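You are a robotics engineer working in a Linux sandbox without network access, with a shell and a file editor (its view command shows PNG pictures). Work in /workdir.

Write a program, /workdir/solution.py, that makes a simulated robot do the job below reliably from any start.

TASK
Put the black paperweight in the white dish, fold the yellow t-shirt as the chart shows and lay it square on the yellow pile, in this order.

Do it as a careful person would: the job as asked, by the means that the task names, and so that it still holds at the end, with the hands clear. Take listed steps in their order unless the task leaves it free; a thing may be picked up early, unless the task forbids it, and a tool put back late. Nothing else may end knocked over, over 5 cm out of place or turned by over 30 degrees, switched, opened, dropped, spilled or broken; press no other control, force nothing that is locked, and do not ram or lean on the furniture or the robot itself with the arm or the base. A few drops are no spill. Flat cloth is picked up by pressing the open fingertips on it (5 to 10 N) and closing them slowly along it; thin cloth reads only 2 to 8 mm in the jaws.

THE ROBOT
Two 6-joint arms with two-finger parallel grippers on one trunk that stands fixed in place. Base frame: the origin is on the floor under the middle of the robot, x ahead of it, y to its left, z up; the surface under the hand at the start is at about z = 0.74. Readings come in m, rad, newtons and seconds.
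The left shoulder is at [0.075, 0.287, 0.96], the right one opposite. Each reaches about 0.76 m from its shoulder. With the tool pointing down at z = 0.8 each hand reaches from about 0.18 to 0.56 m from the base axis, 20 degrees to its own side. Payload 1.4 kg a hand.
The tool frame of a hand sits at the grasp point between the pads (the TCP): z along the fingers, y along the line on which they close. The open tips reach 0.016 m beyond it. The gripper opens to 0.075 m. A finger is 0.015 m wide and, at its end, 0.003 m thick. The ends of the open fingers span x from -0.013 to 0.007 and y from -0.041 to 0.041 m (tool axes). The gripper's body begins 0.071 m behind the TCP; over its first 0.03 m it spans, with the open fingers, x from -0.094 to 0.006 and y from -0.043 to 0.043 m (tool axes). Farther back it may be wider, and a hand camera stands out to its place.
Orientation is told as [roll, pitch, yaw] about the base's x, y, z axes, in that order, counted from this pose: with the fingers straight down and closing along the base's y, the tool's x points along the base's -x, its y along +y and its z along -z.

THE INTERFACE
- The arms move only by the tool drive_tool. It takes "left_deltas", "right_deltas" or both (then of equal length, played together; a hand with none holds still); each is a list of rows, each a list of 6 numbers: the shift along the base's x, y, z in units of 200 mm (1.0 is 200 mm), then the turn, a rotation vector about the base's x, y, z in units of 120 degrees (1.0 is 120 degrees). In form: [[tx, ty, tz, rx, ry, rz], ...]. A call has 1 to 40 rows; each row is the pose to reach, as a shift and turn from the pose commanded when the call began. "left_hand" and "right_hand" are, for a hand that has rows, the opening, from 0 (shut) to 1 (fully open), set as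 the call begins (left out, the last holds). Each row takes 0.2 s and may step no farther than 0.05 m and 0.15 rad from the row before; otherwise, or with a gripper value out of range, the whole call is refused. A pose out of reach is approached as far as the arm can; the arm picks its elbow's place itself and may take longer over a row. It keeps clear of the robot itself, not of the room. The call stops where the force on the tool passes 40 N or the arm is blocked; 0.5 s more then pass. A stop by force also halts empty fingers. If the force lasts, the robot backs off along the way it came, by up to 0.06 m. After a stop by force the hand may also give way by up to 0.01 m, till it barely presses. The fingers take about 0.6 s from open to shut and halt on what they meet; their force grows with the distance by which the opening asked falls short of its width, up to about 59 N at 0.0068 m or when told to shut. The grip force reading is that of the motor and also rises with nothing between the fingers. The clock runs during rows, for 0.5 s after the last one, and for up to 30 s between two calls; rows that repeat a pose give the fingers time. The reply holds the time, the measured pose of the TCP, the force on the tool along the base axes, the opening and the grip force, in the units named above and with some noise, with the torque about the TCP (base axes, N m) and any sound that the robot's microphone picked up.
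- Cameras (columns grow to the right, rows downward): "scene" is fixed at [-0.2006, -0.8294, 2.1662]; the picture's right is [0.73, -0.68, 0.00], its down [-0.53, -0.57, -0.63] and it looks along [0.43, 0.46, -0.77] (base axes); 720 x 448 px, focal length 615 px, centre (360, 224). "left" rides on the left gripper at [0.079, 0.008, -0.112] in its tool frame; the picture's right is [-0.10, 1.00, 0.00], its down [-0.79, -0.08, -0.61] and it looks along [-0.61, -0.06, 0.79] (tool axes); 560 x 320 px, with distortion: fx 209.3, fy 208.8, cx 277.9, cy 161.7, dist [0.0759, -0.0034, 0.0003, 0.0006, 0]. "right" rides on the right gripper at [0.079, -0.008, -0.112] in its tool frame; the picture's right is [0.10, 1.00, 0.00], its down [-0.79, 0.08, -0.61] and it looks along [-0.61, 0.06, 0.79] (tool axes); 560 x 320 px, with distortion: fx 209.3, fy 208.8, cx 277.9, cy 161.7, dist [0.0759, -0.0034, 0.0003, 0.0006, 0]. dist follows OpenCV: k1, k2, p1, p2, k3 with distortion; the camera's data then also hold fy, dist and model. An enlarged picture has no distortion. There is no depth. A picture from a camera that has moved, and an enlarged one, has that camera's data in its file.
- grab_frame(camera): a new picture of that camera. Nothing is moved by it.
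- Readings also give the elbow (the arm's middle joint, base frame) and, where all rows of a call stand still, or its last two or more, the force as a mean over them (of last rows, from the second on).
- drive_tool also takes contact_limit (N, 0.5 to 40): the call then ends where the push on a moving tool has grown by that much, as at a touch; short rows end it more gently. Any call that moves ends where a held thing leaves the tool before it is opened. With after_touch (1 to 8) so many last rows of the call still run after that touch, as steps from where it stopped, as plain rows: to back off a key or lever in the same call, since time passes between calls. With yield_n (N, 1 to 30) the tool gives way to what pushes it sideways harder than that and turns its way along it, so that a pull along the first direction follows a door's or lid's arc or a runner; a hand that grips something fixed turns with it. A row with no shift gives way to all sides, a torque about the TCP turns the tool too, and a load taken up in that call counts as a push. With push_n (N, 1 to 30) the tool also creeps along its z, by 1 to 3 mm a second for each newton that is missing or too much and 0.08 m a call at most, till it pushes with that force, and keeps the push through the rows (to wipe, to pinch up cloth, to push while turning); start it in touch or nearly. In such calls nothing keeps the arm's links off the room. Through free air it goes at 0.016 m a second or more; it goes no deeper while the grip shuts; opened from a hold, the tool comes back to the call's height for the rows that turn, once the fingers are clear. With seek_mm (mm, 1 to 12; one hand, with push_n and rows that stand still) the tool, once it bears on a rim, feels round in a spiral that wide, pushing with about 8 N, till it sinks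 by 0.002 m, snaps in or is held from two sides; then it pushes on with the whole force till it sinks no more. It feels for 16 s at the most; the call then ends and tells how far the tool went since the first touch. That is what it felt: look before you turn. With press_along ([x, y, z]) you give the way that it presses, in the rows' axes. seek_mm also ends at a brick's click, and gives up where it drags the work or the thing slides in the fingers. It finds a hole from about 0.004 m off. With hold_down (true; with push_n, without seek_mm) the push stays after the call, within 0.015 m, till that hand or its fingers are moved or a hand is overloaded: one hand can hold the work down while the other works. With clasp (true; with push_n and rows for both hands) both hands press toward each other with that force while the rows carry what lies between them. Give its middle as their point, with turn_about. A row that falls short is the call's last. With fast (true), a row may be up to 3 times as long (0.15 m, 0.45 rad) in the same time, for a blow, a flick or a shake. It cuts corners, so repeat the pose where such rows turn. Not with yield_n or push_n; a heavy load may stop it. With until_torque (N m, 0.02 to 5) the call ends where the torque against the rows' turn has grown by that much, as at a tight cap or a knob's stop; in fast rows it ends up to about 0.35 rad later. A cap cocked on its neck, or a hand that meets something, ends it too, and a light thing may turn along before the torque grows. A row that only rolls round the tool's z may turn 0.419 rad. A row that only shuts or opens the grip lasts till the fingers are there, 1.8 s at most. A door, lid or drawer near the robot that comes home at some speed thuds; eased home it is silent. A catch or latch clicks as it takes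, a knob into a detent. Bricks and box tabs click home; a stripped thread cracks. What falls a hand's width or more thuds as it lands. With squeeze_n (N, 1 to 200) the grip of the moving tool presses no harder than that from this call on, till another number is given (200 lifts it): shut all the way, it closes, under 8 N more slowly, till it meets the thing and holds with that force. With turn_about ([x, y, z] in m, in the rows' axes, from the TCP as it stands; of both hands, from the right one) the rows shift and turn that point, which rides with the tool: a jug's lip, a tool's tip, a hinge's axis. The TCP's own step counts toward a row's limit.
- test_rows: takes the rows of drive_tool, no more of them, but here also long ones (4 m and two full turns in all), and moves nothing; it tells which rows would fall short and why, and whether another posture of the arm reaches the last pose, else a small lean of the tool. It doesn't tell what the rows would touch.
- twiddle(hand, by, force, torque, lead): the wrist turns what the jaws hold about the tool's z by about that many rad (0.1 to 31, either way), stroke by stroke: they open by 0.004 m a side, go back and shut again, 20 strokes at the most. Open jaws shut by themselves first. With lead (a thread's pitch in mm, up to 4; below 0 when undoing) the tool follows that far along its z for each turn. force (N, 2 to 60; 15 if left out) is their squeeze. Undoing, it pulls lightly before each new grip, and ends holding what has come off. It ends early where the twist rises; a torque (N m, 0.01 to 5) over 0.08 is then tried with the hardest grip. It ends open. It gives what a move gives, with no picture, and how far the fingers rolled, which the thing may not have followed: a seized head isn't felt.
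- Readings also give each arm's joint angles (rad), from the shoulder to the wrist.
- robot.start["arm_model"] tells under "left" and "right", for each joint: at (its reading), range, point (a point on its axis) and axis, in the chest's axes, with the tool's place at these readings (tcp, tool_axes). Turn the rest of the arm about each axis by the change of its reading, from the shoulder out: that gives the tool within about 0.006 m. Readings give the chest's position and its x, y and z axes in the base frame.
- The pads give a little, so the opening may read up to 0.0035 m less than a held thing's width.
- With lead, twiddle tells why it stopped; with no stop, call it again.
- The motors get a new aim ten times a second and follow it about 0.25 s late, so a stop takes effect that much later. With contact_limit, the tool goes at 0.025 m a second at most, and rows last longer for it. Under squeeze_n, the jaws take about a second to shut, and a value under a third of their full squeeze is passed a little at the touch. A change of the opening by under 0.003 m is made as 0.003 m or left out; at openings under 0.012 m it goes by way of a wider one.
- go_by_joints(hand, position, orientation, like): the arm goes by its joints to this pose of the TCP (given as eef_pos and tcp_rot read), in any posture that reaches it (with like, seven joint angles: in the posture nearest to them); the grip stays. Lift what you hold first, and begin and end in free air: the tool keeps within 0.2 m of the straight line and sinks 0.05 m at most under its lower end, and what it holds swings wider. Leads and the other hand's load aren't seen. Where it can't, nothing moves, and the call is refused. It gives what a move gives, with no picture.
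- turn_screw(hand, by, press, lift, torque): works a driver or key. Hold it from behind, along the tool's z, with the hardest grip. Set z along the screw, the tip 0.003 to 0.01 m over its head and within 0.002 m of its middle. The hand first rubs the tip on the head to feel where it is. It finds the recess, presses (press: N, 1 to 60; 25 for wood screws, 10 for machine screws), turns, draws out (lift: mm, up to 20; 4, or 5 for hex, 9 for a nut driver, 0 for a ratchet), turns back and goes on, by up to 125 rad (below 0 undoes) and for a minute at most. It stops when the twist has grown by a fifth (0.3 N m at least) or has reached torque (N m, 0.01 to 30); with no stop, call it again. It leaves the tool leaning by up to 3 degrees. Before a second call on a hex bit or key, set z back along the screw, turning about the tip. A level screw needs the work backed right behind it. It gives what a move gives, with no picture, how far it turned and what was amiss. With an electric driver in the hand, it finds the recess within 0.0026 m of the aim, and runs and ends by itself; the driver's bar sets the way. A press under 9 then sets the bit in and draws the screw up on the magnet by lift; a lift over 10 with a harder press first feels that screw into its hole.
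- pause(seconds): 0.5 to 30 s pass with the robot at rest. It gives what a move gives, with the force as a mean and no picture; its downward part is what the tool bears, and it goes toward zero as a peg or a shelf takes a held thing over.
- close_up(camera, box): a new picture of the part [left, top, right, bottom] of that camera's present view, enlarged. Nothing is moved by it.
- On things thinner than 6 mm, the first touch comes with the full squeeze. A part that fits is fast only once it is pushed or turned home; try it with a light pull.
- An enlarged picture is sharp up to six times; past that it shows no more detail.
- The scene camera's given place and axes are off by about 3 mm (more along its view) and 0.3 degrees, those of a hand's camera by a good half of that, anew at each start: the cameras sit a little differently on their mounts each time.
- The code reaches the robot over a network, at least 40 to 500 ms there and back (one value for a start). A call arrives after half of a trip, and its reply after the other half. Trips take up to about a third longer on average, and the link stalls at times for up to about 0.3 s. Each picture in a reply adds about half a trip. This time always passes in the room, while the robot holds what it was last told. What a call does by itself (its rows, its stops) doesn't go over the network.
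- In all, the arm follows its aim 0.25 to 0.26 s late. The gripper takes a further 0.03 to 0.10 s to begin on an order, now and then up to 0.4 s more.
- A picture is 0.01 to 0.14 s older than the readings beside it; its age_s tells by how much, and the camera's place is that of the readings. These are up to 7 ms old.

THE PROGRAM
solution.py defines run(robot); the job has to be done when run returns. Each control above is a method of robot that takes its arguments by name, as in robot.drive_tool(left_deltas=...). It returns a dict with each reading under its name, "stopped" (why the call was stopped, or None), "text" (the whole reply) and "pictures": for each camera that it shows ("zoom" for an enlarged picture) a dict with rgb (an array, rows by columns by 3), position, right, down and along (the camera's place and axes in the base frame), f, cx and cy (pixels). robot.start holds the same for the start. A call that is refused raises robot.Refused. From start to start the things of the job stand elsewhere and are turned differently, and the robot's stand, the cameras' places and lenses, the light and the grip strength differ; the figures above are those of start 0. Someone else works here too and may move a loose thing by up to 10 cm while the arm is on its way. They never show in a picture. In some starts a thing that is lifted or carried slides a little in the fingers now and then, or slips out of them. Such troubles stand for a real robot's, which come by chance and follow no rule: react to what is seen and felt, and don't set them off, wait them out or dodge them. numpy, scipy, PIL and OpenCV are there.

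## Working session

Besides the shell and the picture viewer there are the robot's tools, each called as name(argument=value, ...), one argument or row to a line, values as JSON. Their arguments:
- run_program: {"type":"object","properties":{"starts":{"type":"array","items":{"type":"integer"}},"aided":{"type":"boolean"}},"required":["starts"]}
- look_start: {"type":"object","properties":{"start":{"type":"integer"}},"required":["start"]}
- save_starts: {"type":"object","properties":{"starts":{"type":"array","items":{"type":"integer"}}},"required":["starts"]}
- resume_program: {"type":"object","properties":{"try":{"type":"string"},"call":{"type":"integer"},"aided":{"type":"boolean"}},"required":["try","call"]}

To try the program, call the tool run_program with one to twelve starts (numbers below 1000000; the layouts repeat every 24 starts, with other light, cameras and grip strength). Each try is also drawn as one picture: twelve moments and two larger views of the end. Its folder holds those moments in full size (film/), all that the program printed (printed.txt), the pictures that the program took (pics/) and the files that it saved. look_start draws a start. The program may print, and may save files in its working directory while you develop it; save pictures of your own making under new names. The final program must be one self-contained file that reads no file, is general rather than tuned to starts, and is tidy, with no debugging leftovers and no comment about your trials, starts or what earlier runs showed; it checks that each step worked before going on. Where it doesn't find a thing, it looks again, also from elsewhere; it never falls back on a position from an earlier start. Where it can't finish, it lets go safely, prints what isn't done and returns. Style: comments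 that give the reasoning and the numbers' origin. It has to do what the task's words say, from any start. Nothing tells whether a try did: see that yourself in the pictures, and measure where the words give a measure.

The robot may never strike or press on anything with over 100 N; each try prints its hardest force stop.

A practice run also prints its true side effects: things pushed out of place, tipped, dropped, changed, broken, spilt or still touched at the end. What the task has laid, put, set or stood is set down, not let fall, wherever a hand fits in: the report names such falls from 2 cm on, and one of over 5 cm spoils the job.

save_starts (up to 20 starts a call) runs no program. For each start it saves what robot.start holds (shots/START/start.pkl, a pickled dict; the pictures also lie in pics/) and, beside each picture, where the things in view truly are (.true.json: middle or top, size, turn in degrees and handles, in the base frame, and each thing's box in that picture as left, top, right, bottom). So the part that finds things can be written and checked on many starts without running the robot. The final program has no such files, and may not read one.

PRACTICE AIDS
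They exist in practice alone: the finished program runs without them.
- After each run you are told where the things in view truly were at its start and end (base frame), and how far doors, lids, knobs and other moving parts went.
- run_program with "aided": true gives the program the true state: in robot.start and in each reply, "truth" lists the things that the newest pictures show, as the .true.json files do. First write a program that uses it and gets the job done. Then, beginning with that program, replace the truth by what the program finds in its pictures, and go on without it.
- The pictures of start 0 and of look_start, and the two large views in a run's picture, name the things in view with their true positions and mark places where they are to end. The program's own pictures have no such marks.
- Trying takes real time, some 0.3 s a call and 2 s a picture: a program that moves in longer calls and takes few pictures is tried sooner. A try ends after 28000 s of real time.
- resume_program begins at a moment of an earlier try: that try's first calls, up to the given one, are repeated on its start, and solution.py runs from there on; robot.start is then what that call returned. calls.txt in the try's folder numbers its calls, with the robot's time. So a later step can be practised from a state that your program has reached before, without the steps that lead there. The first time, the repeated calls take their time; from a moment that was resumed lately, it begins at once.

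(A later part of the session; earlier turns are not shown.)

View /tmp/sheet.png

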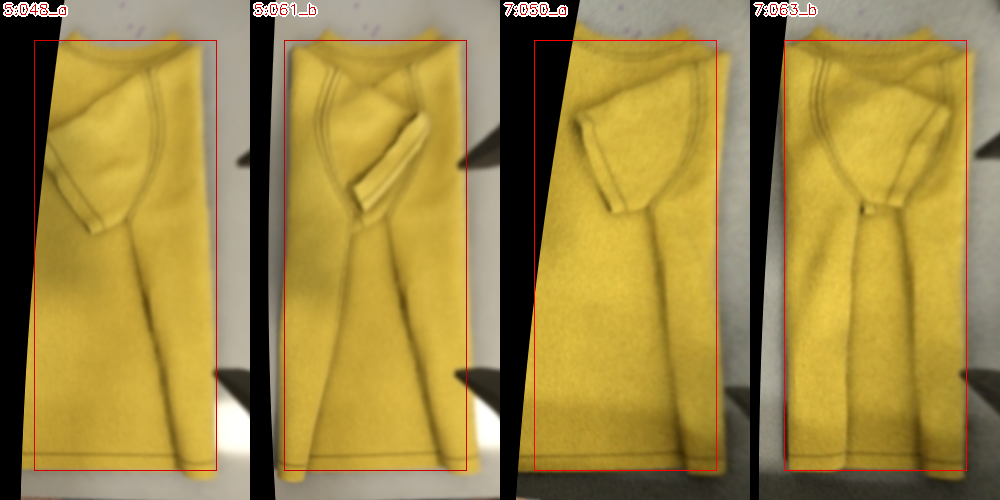

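```bash
cd /workdir; ls dev runs | head -100; wc -l dev/*.py; cat dev/core.py
```

```text
dev:
an12.py
an9.py
build.py
camfit.py
camfit2.py
camfit3.py
camfit4.py
cols.py
core.py
dbg.py
e1.py
e10.py
e11.py
e12.py
e13.py
e14.py
e15.py
e16.py
e17.py
e18.py
e19.py
e2.py
e20.py
e21.py
e22.py
e3.py
e4.py
e5.py
e6.py
e7.py
e8.py
e9.py
find.py
fitcal.py
fitcal2.py
fitcal3.py
gfit.py
gfit2.py
grid.py
job1.py
job2.py
kin.py
late.py
lib0.py
lib1.py
off.py
rect.py
see.py
sh.py
sheet.py
side2.py
side3.py
side4.py
side5.py
spheres.pkl
steps.py
t1.py
tmpl.py
zs.py

runs:
002_start0
004_start5
005_start5
006_start5
007_start5
008_start24
008_start5
009_start1
009_start24
009_start27
009_start4
009_start5
009_start6
010_start2
010_start24
010_start27
010_start3
010_start4
010_start5
011_start1
011_start11
011_start24
011_start25
011_start27
011_start3
011_start30
011_start6
012_start1
012_start11
012_start3
012_start6
013_start1
013_start11
013_start3
013_start6
014_start1
014_start2
014_start24
    23 dev/an12.py
    17 dev/an9.py
    14 dev/build.py
    58 dev/camfit.py
    43 dev/camfit2.py
    45 dev/camfit3.py
    46 dev/camfit4.py
    11 dev/cols.py
   504 dev/core.py
    71 dev/dbg.py
    24 dev/e1.py
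    12 dev/e10.py
     6 dev/e11.py
    20 dev/e12.py
     4 dev/e13.py
    11 dev/e14.py
    10 dev/e15.py
    12 dev/e16.py
     9 dev/e17.py
     8 dev/e18.py
     8 dev/e19.py
    32 dev/e2.py
    12 dev/e20.py
    38 dev/e21.py
     4 dev/e22.py
    15 dev/e3.py
    32 dev/e4.py
    27 dev/e5.py
    19 dev/e6.py
    61 dev/e7.py
    28 dev/e8.py
    30 dev/e9.py
     8 dev/find.py
    23 dev/fitcal.py
    36 dev/fitcal2.py
    19 dev/fitcal3.py
    27 dev/gfit.py
    36 dev/gfit2.py
    19 dev/grid.py
   167 dev/job1.py
   149 dev/job2.py
    31 dev/kin.py
    87 dev/late.py
    70 dev/lib0.py
   122 dev/lib1.py
    41 dev/off.py
    27 dev/rect.py
   116 dev/see.py
    12 dev/sh.py
    18 dev/sheet.py
    30 dev/side2.py
    65 dev/side3.py
    59 dev/side4.py
    55 dev/side5.py
    86 dev/steps.py
    18 dev/t1.py
    28 dev/tmpl.py
     8 dev/zs.py
  2611 total
from collections import namedtuple
from contextlib import suppress
from itertools import chain

import cv2
import numpy as np
from scipy.optimize import least_squares
from scipy.spatial import cKDTree
from scipy.spatial.transform import Rotation

LEFT, RIGHT = "left", "right"
SIDE = {LEFT: 1, RIGHT: -1}
TABLE = 0.74
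# Empty fingertips travel this high: 0.035 m over the paperweight on the pile.
CLEAR_HEIGHT = 0.84
FULL_OPENING = 0.075
UP = np.array([0.0, 0.0, 1.0])
# Tool axes with the fingers straight down and closing along the base's y.
FINGERS_DOWN = np.diag([-1.0, 1.0, -1.0])
# The middle of the fingers' ends, in the tool frame (from the robot's description).
TIP = np.array([-0.003, 0.0, 0.016])
# From there to the hand's camera, and the middle of what it sees past the fingers.
CAMERA = np.array([0.082, 0.0, -0.128])
CLEAR_VIEW = np.array([-0.28, 0.0, 0.96])

# The joints act as springs (N m/rad) behind dry friction, which leaves each so many
# rad short of its aim. Both follow from comparing the commands with the readings.
STIFFNESS = np.array([80.0, 80.0, 80.0, 13.0, 10.0, 10.0])
FRICTION = np.array([0.003, 0.020, 0.012, 0.010, 0.011, 0.011])

# A goal for a hand: where the fingertips truly are, the tool's axes, and how hard (N)
# the tips press down.
Pose = namedtuple("Pose", "tip axes press", defaults=[0.0])


class Trouble(Exception):
    """A step did not work and cannot be put right."""


class OutOfReach(Trouble):
    """No posture of the arm gives the pose."""


def vec(*values):
    return np.array(values, float)


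def unit(v):
    return v / np.linalg.norm(v)


def rotation(rotvec):
    return cv2.Rodrigues(np.asarray(rotvec, float))[0]


def turn_between(a, b):
    """The rotation vector that takes the axes a to the axes b."""
    return Rotation.from_matrix(b @ a.T).as_rotvec()


def heading(degrees):
    return vec(np.cos(np.radians(degrees)), np.sin(np.radians(degrees)), 0)


def bearing(v):
    return np.degrees(np.arctan2(v[1], v[0]))


def tool_axes(yaw, tilt=0.0, roll=0.0):
    """Fingers down, their tips swung toward the heading yaw by tilt and to its left by
    roll (degrees). With no roll the jaws close on a level line across that heading."""
    turn = Rotation.from_euler("ZXY", [yaw, roll, -tilt], degrees=True)
    return turn.as_matrix() @ FINGERS_DOWN


def lean(toward, tilt):
    """The turn that swings the fingertips toward this heading by tilt (degrees)."""
    return rotation(heading(toward - 90) * np.radians(tilt))


def touching(pose):
    """The pose with the lowest corner of the fingers' ends where their middle was."""
    return Pose(pose.tip + pose.axes[:, 0] * 0.008 * np.clip(pose.axes[2, 0] / 0.15, -1, 1), pose.axes)


def raised(pose, height):
    return Pose(pose.tip + height * UP, pose.axes)


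class Frame:
    """A place on the table: u runs along the heading yaw, v to its left."""

    def __init__(self, x, y, yaw):
        self.origin, self.yaw = vec(x, y, TABLE), yaw
        self.u, self.v = heading(yaw), heading(yaw + 90)

    def __call__(self, u, v, height=0.0):
        return self.origin + u * self.u + v * self.v + height * UP

    def local(self, points):
        return (np.asarray(points) - self.origin) @ np.c_[self.u, self.v]


class Arm:
    """The kinematics of one arm, as read and as it truly is."""

    # The true arm differs from the read one by an offset of each joint (6 values), by
    # a shift of the fingertips in mid reach (3) and one of the camera on its mount (3).
    # These are their usual sizes, from the robot's description.
    USUAL_ERROR = np.r_[np.radians([0.8, 0.8, 0.8, 2.5, 2.5, 2.0]), 0.005, 0.005, 0.0015, [0.002] * 3]

    def __init__(self, name, model, chest):
        self.name = name
        self.joints = [i for i, (low, high) in enumerate(model["range"]) if high > low]
        self.zero, self.limits, self.points, self.axes = (
            np.array(model[key])[self.joints] for key in ("at", "range", "point", "axis"))
        self.points = self.points + chest
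        self.axes /= np.linalg.norm(self.axes, axis=1, keepdims=True)
        self.tcp = np.array(model["tcp"]) + chest
        self.tool = Rotation.from_matrix(np.array(model["tool_axes"]).T).as_matrix()
        self.base = self.points[0] * [1, 1, 0]
        self.error = np.zeros(12)
        self.mid_jacobian = np.zeros((3, 6))
        ahead = -20 * SIDE[name]
        self.mid, _ = self.solve(Pose(self.base + 0.45 * heading(ahead) + TABLE * UP, tool_axes(ahead)), self.zero)
        self.mid_jacobian = self.read_pose(self.mid)[2][:3]

    def read_pose(self, q):
        """The TCP, the tool's axes and the fingertips' Jacobian that the readings q imply."""
        turn, shift, points, axes = np.eye(3), np.zeros(3), [], []
        for point, axis, angle in zip(self.points, self.axes, q - self.zero):
            points.append(turn @ point + shift)
            axes.append(turn @ axis)
            turn = turn @ rotation(axis * angle)
            shift = points[-1] - turn @ point
        tcp, tool, axes = turn @ self.tcp + shift, turn @ self.tool, np.array(axes)
        return tcp, tool, np.r_[np.cross(axes, tcp + tool @ TIP - np.array(points)).T, axes.T]

    def true_pose(self, q, error=None):
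        """The true fingertips, tool axes and Jacobian at the readings q."""
        error = self.error if error is None else error
        tcp, tool, jacobian = self.read_pose(q + error[:6])
        return tcp + tool @ TIP + error[6:9] - self.mid_jacobian @ error[:6], tool, jacobian

    def solve(self, pose, q, margin=0.0, error=None):
        """The readings that bring the hand truly to the pose, and by how much they miss it."""
        low, high = self.limits[:, 0] + margin, self.limits[:, 1] - margin
        # Under 0.6 rad the elbow is nearly straight, and the arm strays from its readings.
        low[2] = 0.6 + margin
        # Out of reach, the hand rather leans than leaves its place.
        weight = np.repeat([1.0, 0.05], 3)
        q = np.clip(q, low, high)
        for _ in range(40):
            tip, tool, jacobian = self.true_pose(q, error)
            miss = weight * np.r_[pose.tip - tip, turn_between(tool, pose.axes)]
            free = np.ones(6, bool)
            while True:
                usable = weight[:, None] * jacobian * free
                step = usable.T @ np.linalg.solve(usable @ usable.T + 1e-5 * np.eye(6), miss)
                blocked = free & (((q <= low) & (step < 0)) | ((q >= high) & (step > 0)))
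                if not blocked.any():
                    break
                free &= ~blocked
            if np.abs(step).max() < 3e-4:
                break
            q = np.clip(q + step * min(1.0, 0.4 / np.abs(step).max()), low, high)
        return q, np.linalg.norm(miss)

    def reaches(self, pose):
        """Whether both the true joints and their readings keep clear of their limits."""
        return (self.solve(pose, self.mid, 0.12, np.zeros(12))[1] < 2e-4
                and self.solve(pose, self.mid, 0.03)[1] < 2e-4)

    def bearing(self, point):
        return bearing(point - self.base)


class Hands:
    """Moves both arms through true fingertip poses."""

    def __init__(self, robot):
        self.robot, self.state = robot, dict(robot.start)
        chest = np.array(self.state["chest position"])
        self.arm = {h: Arm(h, self.state["arm_model"][h], chest) for h in SIDE}
        self.command, self.aim, self.lead, self.goal = {}, {}, {}, {}
        for hand in SIDE:
            self.start_from_reading(hand)

    def call(self, control, **arguments):
        reply = getattr(self.robot, control)(**arguments)
        self.state.update(reply)
        return reply

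    def angles(self, hand):
        return np.array(self.state[hand + "_joint angles"])[self.arm[hand].joints]

    def reading(self, hand):
        turn = Rotation.from_euler("xyz", self.state[hand + "_tcp_rot"]).as_matrix()
        return np.array(self.state[hand + "_eef_pos"]), turn @ FINGERS_DOWN

    def where(self, hand):
        return Pose(*self.arm[hand].true_pose(self.angles(hand))[:2])

    def opening(self, hand):
        return self.state[hand + "_opening"]

    def start_from_reading(self, hand):
        """At the start and after a stop the robot's command is its measured pose."""
        self.command[hand] = self.reading(hand)
        self.aim[hand], self.lead[hand] = self.angles(hand), np.zeros(6)
        self.goal[hand] = self.where(hand)

    def command_for(self, hand, pose):
        """The pose to command so that the soft joints end at the wanted one: each is
        led by its friction, and wound up by the torque that the press takes."""
        arm = self.arm[hand]
        q, _ = arm.solve(pose, self.aim[hand])
        q = q - arm.true_pose(q)[2][2] * pose.press / STIFFNESS
        # The friction changes sides within the first 0.004 rad of a move.
        self.lead[hand] = np.clip(self.lead[hand] + (q - self.aim[hand]) / 0.002, -1, 1)
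        self.aim[hand] = q
        return arm.read_pose(q + FRICTION * self.lead[hand])[:2]

    def move(self, paths, speed=0.2, opening=None, rest=0, **options):
        """Takes the hands together through their lists of poses, at no more than speed
        (m/s), and stays for rest rows. The opening (m) is set first. Returns why the
        robot stopped short, or None."""
        paths = {h: [path] if isinstance(path, Pose) else path for h, path in paths.items()}
        rows = {h: [] for h in paths}
        for ends in zip(*paths.values()):
            starts = [self.goal[h] for h in paths]
            # A row lasts 0.2 s. A turn of 1 rad counts as a way of 0.25 m.
            way = max(max(np.linalg.norm(b.tip - a.tip), 0.25 * np.linalg.norm(turn_between(a.axes, b.axes)),
                          0.004 * abs(b.press - a.press)) for a, b in zip(starts, ends))
            steps = max(1, int(np.ceil(way / (0.2 * speed))))
            for step in range(1, steps + 1):
                aims = [self.command_for(h, between(a, b, step / steps)) for h, a, b in zip(paths, starts, ends)]
                lasts = [rows[h][-1] if rows[h] else self.command[h] for h in paths]
                # The robot takes steps of up to 0.05 m and 0.15 rad.
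                parts = max(max(np.linalg.norm(b[0] - a[0]) / 0.049, np.linalg.norm(turn_between(a[1], b[1])) / 0.147)
                            for a, b in zip(lasts, aims))
                parts = max(1, int(np.ceil(parts)))
                for hand, a, b in zip(paths, lasts, aims):
                    rows[hand] += [between(Pose(*a), Pose(*b), (i + 1) / parts)[:2] for i in range(parts)]
            self.goal.update(zip(paths, ends))
        for hand in paths:
            rows[hand] += rows[hand][-1:] * rest
            if opening is not None:
                options[hand + "_hand"] = (opening[hand] if isinstance(opening, dict) else opening) / FULL_OPENING
        while any(rows.values()):
            for hand in paths:
                tcp, tool = self.command[hand]
                part, rows[hand] = rows[hand][:40], rows[hand][40:]
                options[hand + "_deltas"] = [
                    np.r_[(p - tcp) / 0.2, turn_between(tool, axes) / np.radians(120)].tolist() for p, axes in part]
                self.command[hand] = part[-1]
            reply = self.call("drive_tool", **options)
            if reply["stopped"]:
                for hand in paths:
                    self.start_from_reading(hand)
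                return reply["stopped"]
            for hand in paths:
                if hand + " hand out of reach" in reply["text"]:
                    # The robot now counts from the pose that it got to instead.
                    self.command[hand] = self.arm[hand].read_pose(self.angles(hand) + FRICTION * self.lead[hand])[:2]
        return None

    def shift(self, hands, by, **options):
        return self.move({h: Pose(self.goal[h].tip + by, self.goal[h].axes) for h in hands}, **options)

    def come_down(self, goals, height, **options):
        """Stops this high over the goals and returns them, shifted by what the joints'
        friction has left the hands short: it does the same on the rest of the way."""
        stopped = self.move({h: raised(goal, height) for h, goal in goals.items()}, speed=0.1, **options)
        short = {h: self.goal[h].tip - self.where(h).tip for h in goals}
        if stopped or max(map(np.linalg.norm, short.values())) > 0.02:
            return None
        return {h: Pose(goal.tip + short[h] * [1, 1, 0], goal.axes) for h, goal in goals.items()}

    def first_reached(self, hand, poses):
        pose = next(filter(self.arm[hand].reaches, poses), None)
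        if pose is None:
            raise OutOfReach(f"the {hand} hand does not reach where it has to go")
        return pose

    def level(self, hand, tip, yaw, least=0.0):
        """The pose at tip with level jaws and the least tilt that the arm reaches."""
        return self.first_reached(hand, (Pose(tip, tool_axes(yaw, tilt)) for tilt in np.arange(least, 51, 2.5)))

    def leaning(self, hand, tip, axes):
        """The pose at tip with these axes, leant away from the shoulder as far as it takes."""
        away = self.arm[hand].bearing(tip)
        return self.first_reached(hand, (Pose(tip, lean(away, tilt) @ axes) for tilt in np.arange(0, 66, 2.5)))

    def look_at(self, hand, target, distance, yaw, tilt=0.0):
        """A view of the target from this distance, past the open fingers."""
        leant = (lean(self.arm[hand].bearing(target), more) @ tool_axes(yaw, tilt) for more in np.arange(0, 66, 2.5))
        pose = self.first_reached(hand, (Pose(target - axes @ (distance * CLEAR_VIEW + CAMERA), axes) for axes in leant))
        self.travel({hand: pose}, opening=FULL_OPENING, rest=2)
        return self.look(hand)

    def travel(self, goals, **options):
        """Takes empty hands to their goals, over all that lies on the table."""
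        paths = {}
        for hand, goal in goals.items():
            start = self.goal[hand]
            paths[hand] = [raised(pose, max(0.0, CLEAR_HEIGHT - pose.tip[2])) for pose in (start, goal)] + [goal]
        if self.move(paths, speed=0.25, **options):
            raise Trouble("an arm was stopped on its way")

    def park(self, hand):
        self.travel({hand: self.level(hand, vec(0.3, 0.36 * SIDE[hand], 0.93), 0)})

    def look(self, hand):
        picture = self.call("grab_frame", camera=hand)["pictures"][hand]
        return View(picture, self.arm[hand], self.angles(hand), *self.reading(hand))


def between(a, b, share):
    return Pose(a.tip + share * (b.tip - a.tip), rotation(share * turn_between(a.axes, b.axes)) @ a.axes,
                a.press + share * (b.press - a.press))


# ---------------------------------------------------------------------------- seeing

# Lack of blue, as a share of the brightness: about 0.28 on the cloth and under 0.08 on
# the table, whatever the light. The cloth's edge is half way.
YELLOW = 0.165


def sample(image, pixels):
    """The image's values at these (column, row) places; pixel centres lie at halves."""
    at = np.asarray(pixels, np.float32) - 0.5
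    flat = at.ndim == 2
    values = cv2.remap(image, at[None] if flat else at, None, cv2.INTER_LINEAR, borderMode=cv2.BORDER_CONSTANT)
    return values[0] if flat else values


class View:
    """A picture of a hand camera, placed by the present calibration of its arm."""

    def __init__(self, picture, arm, angles, tcp, tool):
        self.arm, self.angles = arm, angles
        self.mount = tool.T @ (picture["position"] - tcp) - TIP
        self.mount_axes = tool.T @ np.c_[picture["right"], picture["down"], picture["along"]]
        self.lens = np.array([[picture["f"], 0, picture["cx"]],
                              [0, picture.get("fy", picture["f"]), picture["cy"]], [0, 0, 1]])
        self.distortion = np.array(picture.get("dist", np.zeros(5)), float)
        self.rgb = cv2.GaussianBlur(picture["rgb"].astype(np.float32), (0, 0), 0.7)
        red, green, blue = cv2.split(self.rgb)
        self.yellow = (np.minimum(red, 1.15 * green) - blue) / (red + green + blue + 30)
        self.yellow[green < 0.72 * red] = 0  # brown wood is no cloth
        self.edge_rays, self.beside_rays = self.cloth_edges()

    def camera(self, error=None):
        error = self.arm.error if error is None else error
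        tip, tool, _ = self.arm.true_pose(self.angles, error)
        return tip + tool @ (self.mount + error[9:]), tool @ self.mount_axes

    def rays(self, pixels):
        if not len(pixels):
            return np.zeros((0, 3))
        flat = cv2.undistortPoints(np.asarray(pixels, float).reshape(-1, 1, 2), self.lens, self.distortion)[:, 0]
        return np.c_[flat, np.ones(len(flat))]

    def on_plane(self, rays, z, error=None):
        """Where the rays meet the height z; rays near the horizon end far away."""
        place, axes = self.camera(error)
        rays = rays @ axes.T
        return place + rays * ((place[2] - z) / np.maximum(-rays[:, 2], 0.05))[:, None]

    def pixels(self, points):
        place, axes = self.camera()
        seen = (points - place) @ axes
        flat = seen[..., :2] / np.maximum(seen[..., 2:], 1e-3)
        square = (flat ** 2).sum(-1, keepdims=True)
        # The tangential terms move a point by under half a pixel; past the picture's
        # corners the radial ones would fold back.
        k1, k2 = self.distortion[:2]
        flat = flat * np.where(square < 4, 1 + k1 * square + k2 * square ** 2, 2)
        return flat * np.diag(self.lens)[:2] + self.lens[:2, 2]

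    def cloth_edges(self):
        """Rays to where yellow cloth borders on the table, and to one pixel farther out."""
        contours, _ = cv2.findContours((self.yellow > YELLOW).astype(np.uint8), cv2.RETR_LIST, cv2.CHAIN_APPROX_NONE)
        points = [contour[::2, 0] + 0.5 for contour in contours if len(contour) > 60]
        if not points:
            return np.zeros((2, 0, 3))
        points = np.vstack(points)
        smooth = cv2.GaussianBlur(self.yellow, (0, 0), 1.2)
        outward = -np.c_[sample(cv2.Sobel(smooth, -1, 1, 0), points), sample(cv2.Sobel(smooth, -1, 0, 1), points)]
        outward /= np.linalg.norm(outward, axis=1, keepdims=True) + 1e-9
        here, next_out = sample(self.yellow, points), sample(self.yellow, points + outward)
        points = points + outward * np.clip((here - YELLOW) / np.maximum(here - next_out, 1e-3), 0, 1.5)[:, None]
        # The table is about 0.8 as bright as the cloth, the fingers in front of it 0.3.
        inside, outside = (sample(self.rgb, points + side * outward)[:, 1] for side in (-3, 3))
        good = (outside > 0.55 * inside) & (sample(self.yellow, points + 4 * outward) < 0.75 * YELLOW)
        good &= (points > 4).all(1) & (points < np.array(self.yellow.shape[::-1]) - 4).all(1)
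        return self.rays(points[good]), self.rays(points[good] + outward[good])

    def outline(self, low, high):
        """The cloth's edges in the base frame, for cloth that bulges between the heights
        low and high: the camera sees the foot of a side that faces it, else the top.
        Gives the points, their outward normals and the size of a pixel across each."""
        place = self.camera()[0]
        points = self.on_plane(self.edge_rays, high)
        along = np.cross(self.edge_rays, np.c_[(self.beside_rays - self.edge_rays)[:, 1::-1] * [1, -1], 0 * points[:, 0]])
        normals = along @ self.camera()[1].T * [1, 1, 0]
        across = self.on_plane(self.beside_rays, high) - points
        pixel = (across * normals).sum(1) / (np.linalg.norm(normals, axis=1) + 1e-12)
        normals = normals * (np.sign(pixel) / (np.linalg.norm(normals, axis=1) + 1e-12))[:, None]
        heights = np.where(((place - points) * normals).sum(1) > 0, low, high)
        return self.on_plane(self.edge_rays, heights), normals, np.abs(pixel) + 1e-9


class Shape:
    """A symmetric outline, as close points with their outward normals."""

    def __init__(self, left_half):
        self.corners = np.array(left_half + [(u, -v) for u, v in left_half[::-1]], float)
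        points, normals = [], []
        for a, b in zip(self.corners, np.roll(self.corners, -1, axis=0)):
            count = max(1, int(np.linalg.norm(b - a) / 0.002))
            points += [a + (b - a) * (i + 0.5) / count for i in range(count)]
            normals += [unit(vec(a[1] - b[1], b[0] - a[0]))] * count
        self.points, self.normals = np.array(points), np.array(normals)
        # Edges that face another way count as farther off: 0.03 m for a radian.
        self.tree = cKDTree(np.c_[self.points, 0.03 * self.normals])

    def match(self, frame, points, normals, gate):
        """Which edge points lie within gate of this outline, and the nearest place on it."""
        local, facing = frame.local(points), frame.local(frame.origin + normals)
        nearest = self.tree.query(np.c_[local, 0.03 * facing])[1]
        good = np.linalg.norm(local - self.points[nearest], axis=1) < gate
        return good & ((facing * self.normals[nearest]).sum(1) > 0.8), nearest


# Half of the flat shirt's outline (u from the hem, v from the middle), as the cameras
# measure it: hem corner, armpit, cuff, shoulder, collar.
HALF_SHIRT = [(0, 0.1668), (0.262, 0.1672), (0.249, 0.205), (0.341, 0.262), (0.392, 0.180), (0.420, 0.108),
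              (0.432, 0.078), (0.446, 0.055), (0.439, 0.036), (0.434, 0.015)]
FLAT_SHIRT = Shape(HALF_SHIRT)
SHIRT_HEIGHTS = TABLE + 0.001, TABLE + 0.004


def calibrate(views, shirt, gates):
    """Fits the flat shirt's place and the errors of the arms to the views together.
    Returns the shirt's frame and the number of edge points that agree with it."""
    arms = list({view.arm.name: view.arm for view in views}.values())
    usual = np.tile(Arm.USUAL_ERROR, len(arms))
    for gate in gates:
        matches = []
        for view in views:
            points, normals, pixel = view.outline(*SHIRT_HEIGHTS)
            good, nearest = FLAT_SHIRT.match(shirt, points, normals, gate + 2 * pixel)
            # Neighbouring points err alike, so each counts as much less sure than a pixel.
            doubt = 4 * np.hypot(pixel[good], 0.001)
            matches.append((view, view.edge_rays[good], points[good, 2], nearest[good], doubt))

        def misfit(x):
            frame, errors = Frame(*x[:3]), dict(zip(arms, x[3:].reshape(-1, 12)))
            parts = []
            for view, rays, heights, nearest, doubt in matches:
                off = frame.local(view.on_plane(rays, heights, errors[view.arm])) - FLAT_SHIRT.points[nearest]
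                off = (off * FLAT_SHIRT.normals[nearest]).sum(1)
                parts.append(off / doubt / (1 + (3 * off / gate) ** 2) ** 0.25)
            return np.concatenate(parts + [x[3:] / usual])

        x = np.concatenate([shirt.origin[:2], [shirt.yaw]] + [arm.error for arm in arms])
        x = least_squares(misfit, x, x_scale=np.r_[0.01, 0.01, 1.0, usual], max_nfev=3).x
        shirt = Frame(*x[:3])
        for arm, error in zip(arms, x[3:].reshape(-1, 12)):
            arm.error = error
    return shirt, [len(match[1]) for match in matches]


def refit(shape, frame, views, near, gates=(0.03, 0.015, 0.006, 0.004), heights=SHIRT_HEIGHTS):
    """Moves the frame until the part of the shape for which near(u, v) holds lies on the
    edges seen. Returns the new frame and the share of that part that was found."""
    points, normals, pixel = map(np.concatenate, zip(*(view.outline(*heights) for view in views)))
    wanted = near(*shape.points.T)
    pivot = shape.points[wanted].mean(0)
    start = frame

    def placed(x):
        turned = Frame(0, 0, start.yaw + x[2])
        return Frame(*(start(*pivot) - turned(*pivot))[:2] + x[:2], turned.yaw)

    x = np.zeros(3)
    for gate in gates:
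        good, nearest = shape.match(placed(x), points, normals, gate + pixel)
        good &= wanted[nearest]

        def misfit(x):
            off = ((placed(x).local(points[good]) - shape.points[nearest[good]]) * shape.normals[nearest[good]]).sum(1)
            # A part is seldom more than 0.02 m and 10 degrees from where it was.
            return np.r_[off / (4 * np.hypot(pixel[good], 0.001)) / (1 + (3 * off / gate) ** 2) ** 0.25,
                         x / [0.02, 0.02, 10]]

        x = least_squares(misfit, x, x_scale=[0.01, 0.01, 5], max_nfev=5).x
    if not good.any():
        return frame, 0.0
    found = cKDTree(placed(x).local(points[good])).query(shape.points[wanted])[0] < 0.006
    return placed(x), found.mean()
```

```bash
cd /workdir; cat dev/see.py dev/job1.py
```

```text
def rough_place(shape, view, heights, yaws, middle, reach):
    """Where, within reach of middle, the shape best covers the cloth's edges in this view."""
    points, normals, _ = view.outline(*heights)
    near = np.linalg.norm(points - view.camera()[0], axis=1) < 0.65
    points, normals = points[near], normals[near]
    best, cell = (-1, None), 0.01
    bins = [np.arange(m - reach, m + reach, cell) for m in middle[:2]]
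    # Each edge point votes for the places of the shape that would explain it.
    for yaw in yaws:
        axes = np.array([heading(yaw)[:2], heading(yaw + 90)[:2]])
        seen, known = np.nonzero(normals[:, :2] @ (shape.normals[::5] @ axes).T > 0.96)
        votes, xs, ys = np.histogram2d(*(points[seen, :2] - shape.points[::5][known] @ axes).T, bins=bins)
        votes = cv2.GaussianBlur(votes, (0, 0), 1.5)
        i, j = np.unravel_index(votes.argmax(), votes.shape)
        if votes[i, j] > best[0]:
            best = votes[i, j], Frame(xs[i] + cell / 2, ys[j] + cell / 2, yaw)
    return best[1]


def everywhere(u, v):
    return np.isfinite(u)


class Edges:
    """The cloth's edges in some views, to be measured along straight stretches."""

    def __init__(self, views, heights):
        self.points, self.normals, _ = map(np.concatenate, zip(*(view.outline(*heights) for view in views)))

    def beyond(self, frame, u, v, facing, length=0.04, gate=0.04):
        """How far beyond (u, v) the edge lies that faces this way (degrees from u), or nan."""
        out, along = heading(facing)[:2], heading(facing + 90)[:2]
        local = frame.local(self.points) - (u, v)
        near = (np.abs(local @ along) < length / 2) & (np.abs(local @ out) < gate)
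        near &= frame.local(frame.origin + self.normals) @ out > 0.7
        return np.median(local[near] @ out) if near.sum() > 2 else np.nan


# A shirt of the pile, from its middle, as the cameras measure it; the collar points along u.
PILE = Shape([(-0.112, 0.02), (-0.109, 0.06), (-0.103, 0.08), (-0.08, 0.086), (0, 0.089), (0.075, 0.09),
              (0.088, 0.086), (0.096, 0.07), (0.108, 0.052), (0.102, 0.033), (0.098, 0.012)])
PILE_TOP = TABLE + 0.042
PILE_HEIGHTS = TABLE + 0.01, TABLE + 0.032
DISH_SIZE = 0.1, 0.09
DISH_FLOOR, DISH_RIM = TABLE + 0.004, TABLE + 0.016
WEIGHT_WIDTH, WEIGHT_HEIGHT = 0.046, 0.024


def find_pile(view, middle, reach):
    pile = rough_place(PILE, view, PILE_HEIGHTS, range(-30, 31, 5), middle, reach)
    pile, share = refit(PILE, pile, [view], everywhere, (0.02, 0.01, 0.006), PILE_HEIGHTS)
    dbg('pile',pile.origin[:2],round(pile.yaw,1),round(share,2))  #D
    return pile if share > 0.5 else None


def plan_view(view, middle, reach, z, cell):
    """The picture as seen from straight above at the height z, with rows along x and
    columns along y, and the place of each of its cells."""
    steps = np.arange(-reach, reach, cell)
    places = np.dstack(np.meshgrid(middle[0] + steps, middle[1] + steps, [z], indexing="ij"))
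    return sample(view.rgb, view.pixels(places)), places


def find_dish(view, middle, reach):
    """The middle of the dish's floor, found by the rim: a bright line on four sides."""
    cell = 0.002
    image, places = plan_view(view, middle, reach + 0.07, DISH_RIM, cell)
    white = np.log(image.min(2) + 5)
    # What is left when all that is narrower than 0.018 m is taken away, is no rim.
    lines = np.minimum(cv2.morphologyEx(white, cv2.MORPH_TOPHAT, np.ones((9, 9))), 0.15)
    x, y = np.meshgrid(*[cell * np.arange(-40, 41)] * 2, indexing="ij")
    coloured = cv2.blur(np.float32(image.min(2) < 0.65 * image.max(2)), (51, 51))
    within = (np.linalg.norm(places[..., :2] - middle[:2], axis=2) < reach) & (coloured < 0.12)
    best = (0, None)
    for yaw in np.radians(np.arange(0, 180, 6)):
        local, sides = (x * np.cos(yaw) + y * np.sin(yaw), y * np.cos(yaw) - x * np.sin(yaw)), []
        for axis, sign in ((0, 1), (0, -1), (1, 1), (1, -1)):
            beyond = sign * local[axis] - DISH_SIZE[axis] / 2
            stretch = np.abs(local[1 - axis]) < DISH_SIZE[1 - axis] / 2 - 0.008
            rim, outside = (stretch * np.exp(-((beyond - at) / wide) ** 2)
                            for at, wide in ((-0.002, 0.002), (0.008, 0.004)))
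            sides.append(cv2.filter2D(lines, -1, rim / rim.sum() - outside / outside.sum()))
        # The weaker sides count most: other things give one or two good lines, too.
        score = np.tensordot([0.35, 0.35, 0.2, 0.1], np.sort(sides, axis=0), 1) * within
        at = np.unravel_index(score.argmax(), score.shape)
        if score[at] > best[0]:
            best = score[at], vec(*places[at][:2], DISH_FLOOR)
    dbg('dish',best[1],round(best[0],3))  #D
    # The dish scores about 0.1, half hidden 0.06; the chart's lines of text up to 0.04.
    return best[1] if best[0] > 0.047 else None


def find_weight(view, middle, reach, floor):
    """The middle of the paperweight's foot, if it stands at the height floor."""
    cell = 0.002
    image, places = plan_view(view, middle, reach + 0.05, floor + WEIGHT_HEIGHT / 2, cell)
    bright = image.max(2)
    # It is about a quarter as bright as all that it can stand on.
    dark = bright <= 0.42 * cv2.morphologyEx(bright, cv2.MORPH_CLOSE, np.ones((41, 41)))
    dark = cv2.morphologyEx(dark.astype(np.uint8), cv2.MORPH_CLOSE, np.ones((3, 3)))
    best = (0.012, None)
    for contour in cv2.findContours(dark, cv2.RETR_EXTERNAL, cv2.CHAIN_APPROX_SIMPLE)[0]:
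        hull = cv2.convexHull(contour)
        (column, row), sides, _ = cv2.minAreaRect(hull)
        centre = places[0, 0] + cell * vec(row, column, 0)
        # Seen aslant it is longer by its height, and its nearer top looks larger.
        sight = centre - view.camera()[0]
        long = WEIGHT_WIDTH + WEIGHT_HEIGHT * np.linalg.norm(sight[:2] / sight[2])
        misfit = np.abs(cell * np.sort(sides) - (WEIGHT_WIDTH, long)) @ (1, 0.5)
        whole = hull.min() > 0 and hull.max() < len(dark) - 1
        if misfit < best[0] and whole and cv2.contourArea(contour) > 0.7 * cv2.contourArea(hull):
            best = misfit, vec(*(centre - 0.003 * unit(sight))[:2], floor)
    dbg('weight',best[1],round(best[0],4))  #D
    return best[1]


# ---------------------------------------------------------------------------- first look

def survey(hands):
    """Finds the flat shirt, and learns from it where hands and cameras truly are."""
    for y in (0.24, 0.14, 0.32):
        hands.travel({LEFT: hands.level(LEFT, vec(0.38, y, 0.94), -75),
                      RIGHT: hands.level(RIGHT, vec(0.36, y - 0.38, 0.94), 80)}, opening=FULL_OPENING, rest=2)
        views = [hands.look(hand) for hand in SIDE]
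        shirt = rough_place(FLAT_SHIRT, views[0], SHIRT_HEIGHTS, range(-20, 21, 4), (0.3, 0.1), 0.3)
        shirt, counts = calibrate(views, shirt, (0.06, 0.04, 0.02, 0.01))
        if min(counts) > 60:
            # Other heights, headings and tilts tell the joints' errors apart.
            for u, v, height, turn, tilt in (0.27, 0.19, 0.13, -40, 0), (0.12, 0.15, 0.16, 30, -5), (0.09, 0.16, 0.09, -40, -10):
                goals = {}
                for hand, side in SIDE.items():
                    tip = np.maximum(shirt(u, side * v, height), (0.27, -1, 0))
                    goals[hand] = hands.level(hand, tip, hands.arm[hand].bearing(tip) + side * turn, tilt)
                hands.travel(goals, rest=2)
                views += [hands.look(hand) for hand in SIDE]
                shirt, counts = calibrate(views, shirt, (0.025, 0.01, 0.005))
            hands.surveyed(shirt,counts)  #D
            if min(counts) > 60:
                return shirt
        for arm in hands.arm.values():
            arm.error = np.zeros(12)
    raise Trouble("the shirt was not found lying flat")


# ---------------------------------------------------------------------------- the paperweight

# Places on the robot's right, and headings, from which to search that side of the table.
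SEARCH = ((0.44, -0.3), 90), ((0.5, -0.38), 90), ((0.5, -0.2), 90), ((0.4, -0.3), 0), ((0.58, -0.28), 0)
RIGHT_SIDE = vec(0.48, -0.27)


def right_side(hands):
    """Returns search(find), which yields what find makes of one view after another of the
    table's right side. Each picture is taken when it is first needed."""
    views = []

    def search(find):
        for i, (place, yaw) in enumerate(SEARCH):
            if i == len(views):
                views.append(hands.look_at(RIGHT, vec(*place, DISH_RIM), 0.42, yaw))
            found = find(views[i])
            if found is not None:
                yield found

    return search


def first(findings, what):
    for found in findings:
        if found is not None:
            return found
    raise Trouble(f"the {what} was not found")


def piles(search):
    return search(lambda view: find_pile(view, vec(0.38, -0.28), 0.2))


def confirm_dish(hands, near):
    """The dish and the view that shows it from close by, if it is near there."""
    for _ in range(2):
        view = hands.look_at(RIGHT, near, 0.25, hands.arm[RIGHT].bearing(near))
        near, before = find_dish(view, near, 0.13), near
        if near is None:
            return None
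        if np.linalg.norm(near - before) < 0.03:
            return near, view
    return None


def spot_weight(view, middle, reach, pile):
    """The paperweight on the pile, or else at the table's height."""
    weight = find_weight(view, middle, reach, PILE_TOP)
    if weight is not None and (np.abs(pile.local(weight)) < (0.11, 0.09)).all():
        return weight
    return find_weight(view, middle, reach, DISH_FLOOR)


def around_weight(foot, axes):
    """The pose with the pads around the paperweight and the tips 0.007 m over its foot."""
    return Pose(foot + 0.008 * axes[:, 2] * [1, 1, 0] + 0.007 * UP, axes)


def take_weight(hands, weight, pile, tilt):
    """Looks at the paperweight from close by till it stays put, and grips it."""
    arm = hands.arm[RIGHT]
    for _ in range(3):
        view = hands.look_at(RIGHT, weight, 0.2, arm.bearing(weight), tilt)
        weight, before = spot_weight(view, weight, 0.12, pile), weight
        if weight is None:
            return False
        if np.linalg.norm(weight - before) < 0.02:
            break
    grip = around_weight(weight, hands.level(RIGHT, weight, arm.bearing(weight), tilt).axes)
    hands.move({RIGHT: raised(grip, 0.055)})
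    grips = hands.come_down({RIGHT: grip}, 0.03)
    if grips and not hands.move(grips, speed=0.06):
        hands.move(grips, opening=0, squeeze_n=30, rest=2, tag='grip')  #T
        if holds_weight(hands):
            return True
    hands.move({RIGHT: hands.goal[RIGHT]}, opening=FULL_OPENING)
    return False


def holds_weight(hands):
    return abs(hands.opening(RIGHT) - WEIGHT_WIDTH) < 0.008


def carry_weight(hands, dish, tilt):
    """Carries the paperweight low to the dish and sets it down."""
    arm = hands.arm[RIGHT]
    # Its foot passes 0.015 m over the pile, so that it has not far to fall if it slips.
    height = PILE_TOP + 0.015 - DISH_FLOOR
    lift = max(0.015, DISH_FLOOR + height + 0.007 - hands.goal[RIGHT].tip[2])
    if hands.shift([RIGHT], lift * UP, speed=0.06):
        return
    for _ in range(3):
        put = around_weight(dish, tool_axes(arm.bearing(dish), tilt))
        if hands.move({RIGHT: raised(put, height)}, speed=0.12, rest=1, tag='carry') or not holds_weight(hands):  #T
            return
        # The dish may have been moved. The load hides part of it, so trust only a clear shift.
        seen = find_dish(hands.look(RIGHT), dish, 0.13)
        if seen is None or np.linalg.norm(seen - dish) < 0.018:
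            break
        dish = seen
    goals = hands.come_down({RIGHT: put}, 0.02)
    if goals:
        hands.move({RIGHT: goals[RIGHT]._replace(press=2)}, speed=0.04, rest=1, tag='put')  #T


def let_go_of_weight(hands):
    if holds_weight(hands):
        # Wider open, the fingers would push the dish.
        hands.move({RIGHT: hands.goal[RIGHT]}, opening=WEIGHT_WIDTH + 0.01)
    hands.shift([RIGHT], 0.05 * UP, speed=0.1)


def put_weight_in_dish(hands):
    known = []
    for _ in range(6):
        search = right_side(hands)
        dishes = chain(known, search(lambda view: find_dish(view, RIGHT_SIDE, 0.3)))
        dish, view = first((confirm_dish(hands, near) for near in dishes), "dish")
        known = [dish]
        weight = find_weight(view, dish, 0.06, DISH_FLOOR)
        # Farther from the middle it would be on the rim.
        if weight is not None and np.linalg.norm(weight - dish) < 0.025:
            return
        pile = first(piles(search), "pile")
        if weight is None:
            weight = first(search(lambda view: spot_weight(view, RIGHT_SIDE, 0.3, pile)), "paperweight")
        # Gripped with the tilt that the dish's distance calls for, it arrives level.
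        over_dish = hands.level(RIGHT, dish + 0.06 * UP + 0.005 * heading(hands.arm[RIGHT].bearing(dish)),
                                hands.arm[RIGHT].bearing(dish), 5)
        tilt = np.degrees(np.arccos(-over_dish.axes[2, 2]))
        hands.things()  #D
        if take_weight(hands, weight, pile, tilt):
            carry_weight(hands, dish, tilt)
        let_go_of_weight(hands)
        hands.things()  #D
    raise Trouble("the paperweight is not in the dish")
```

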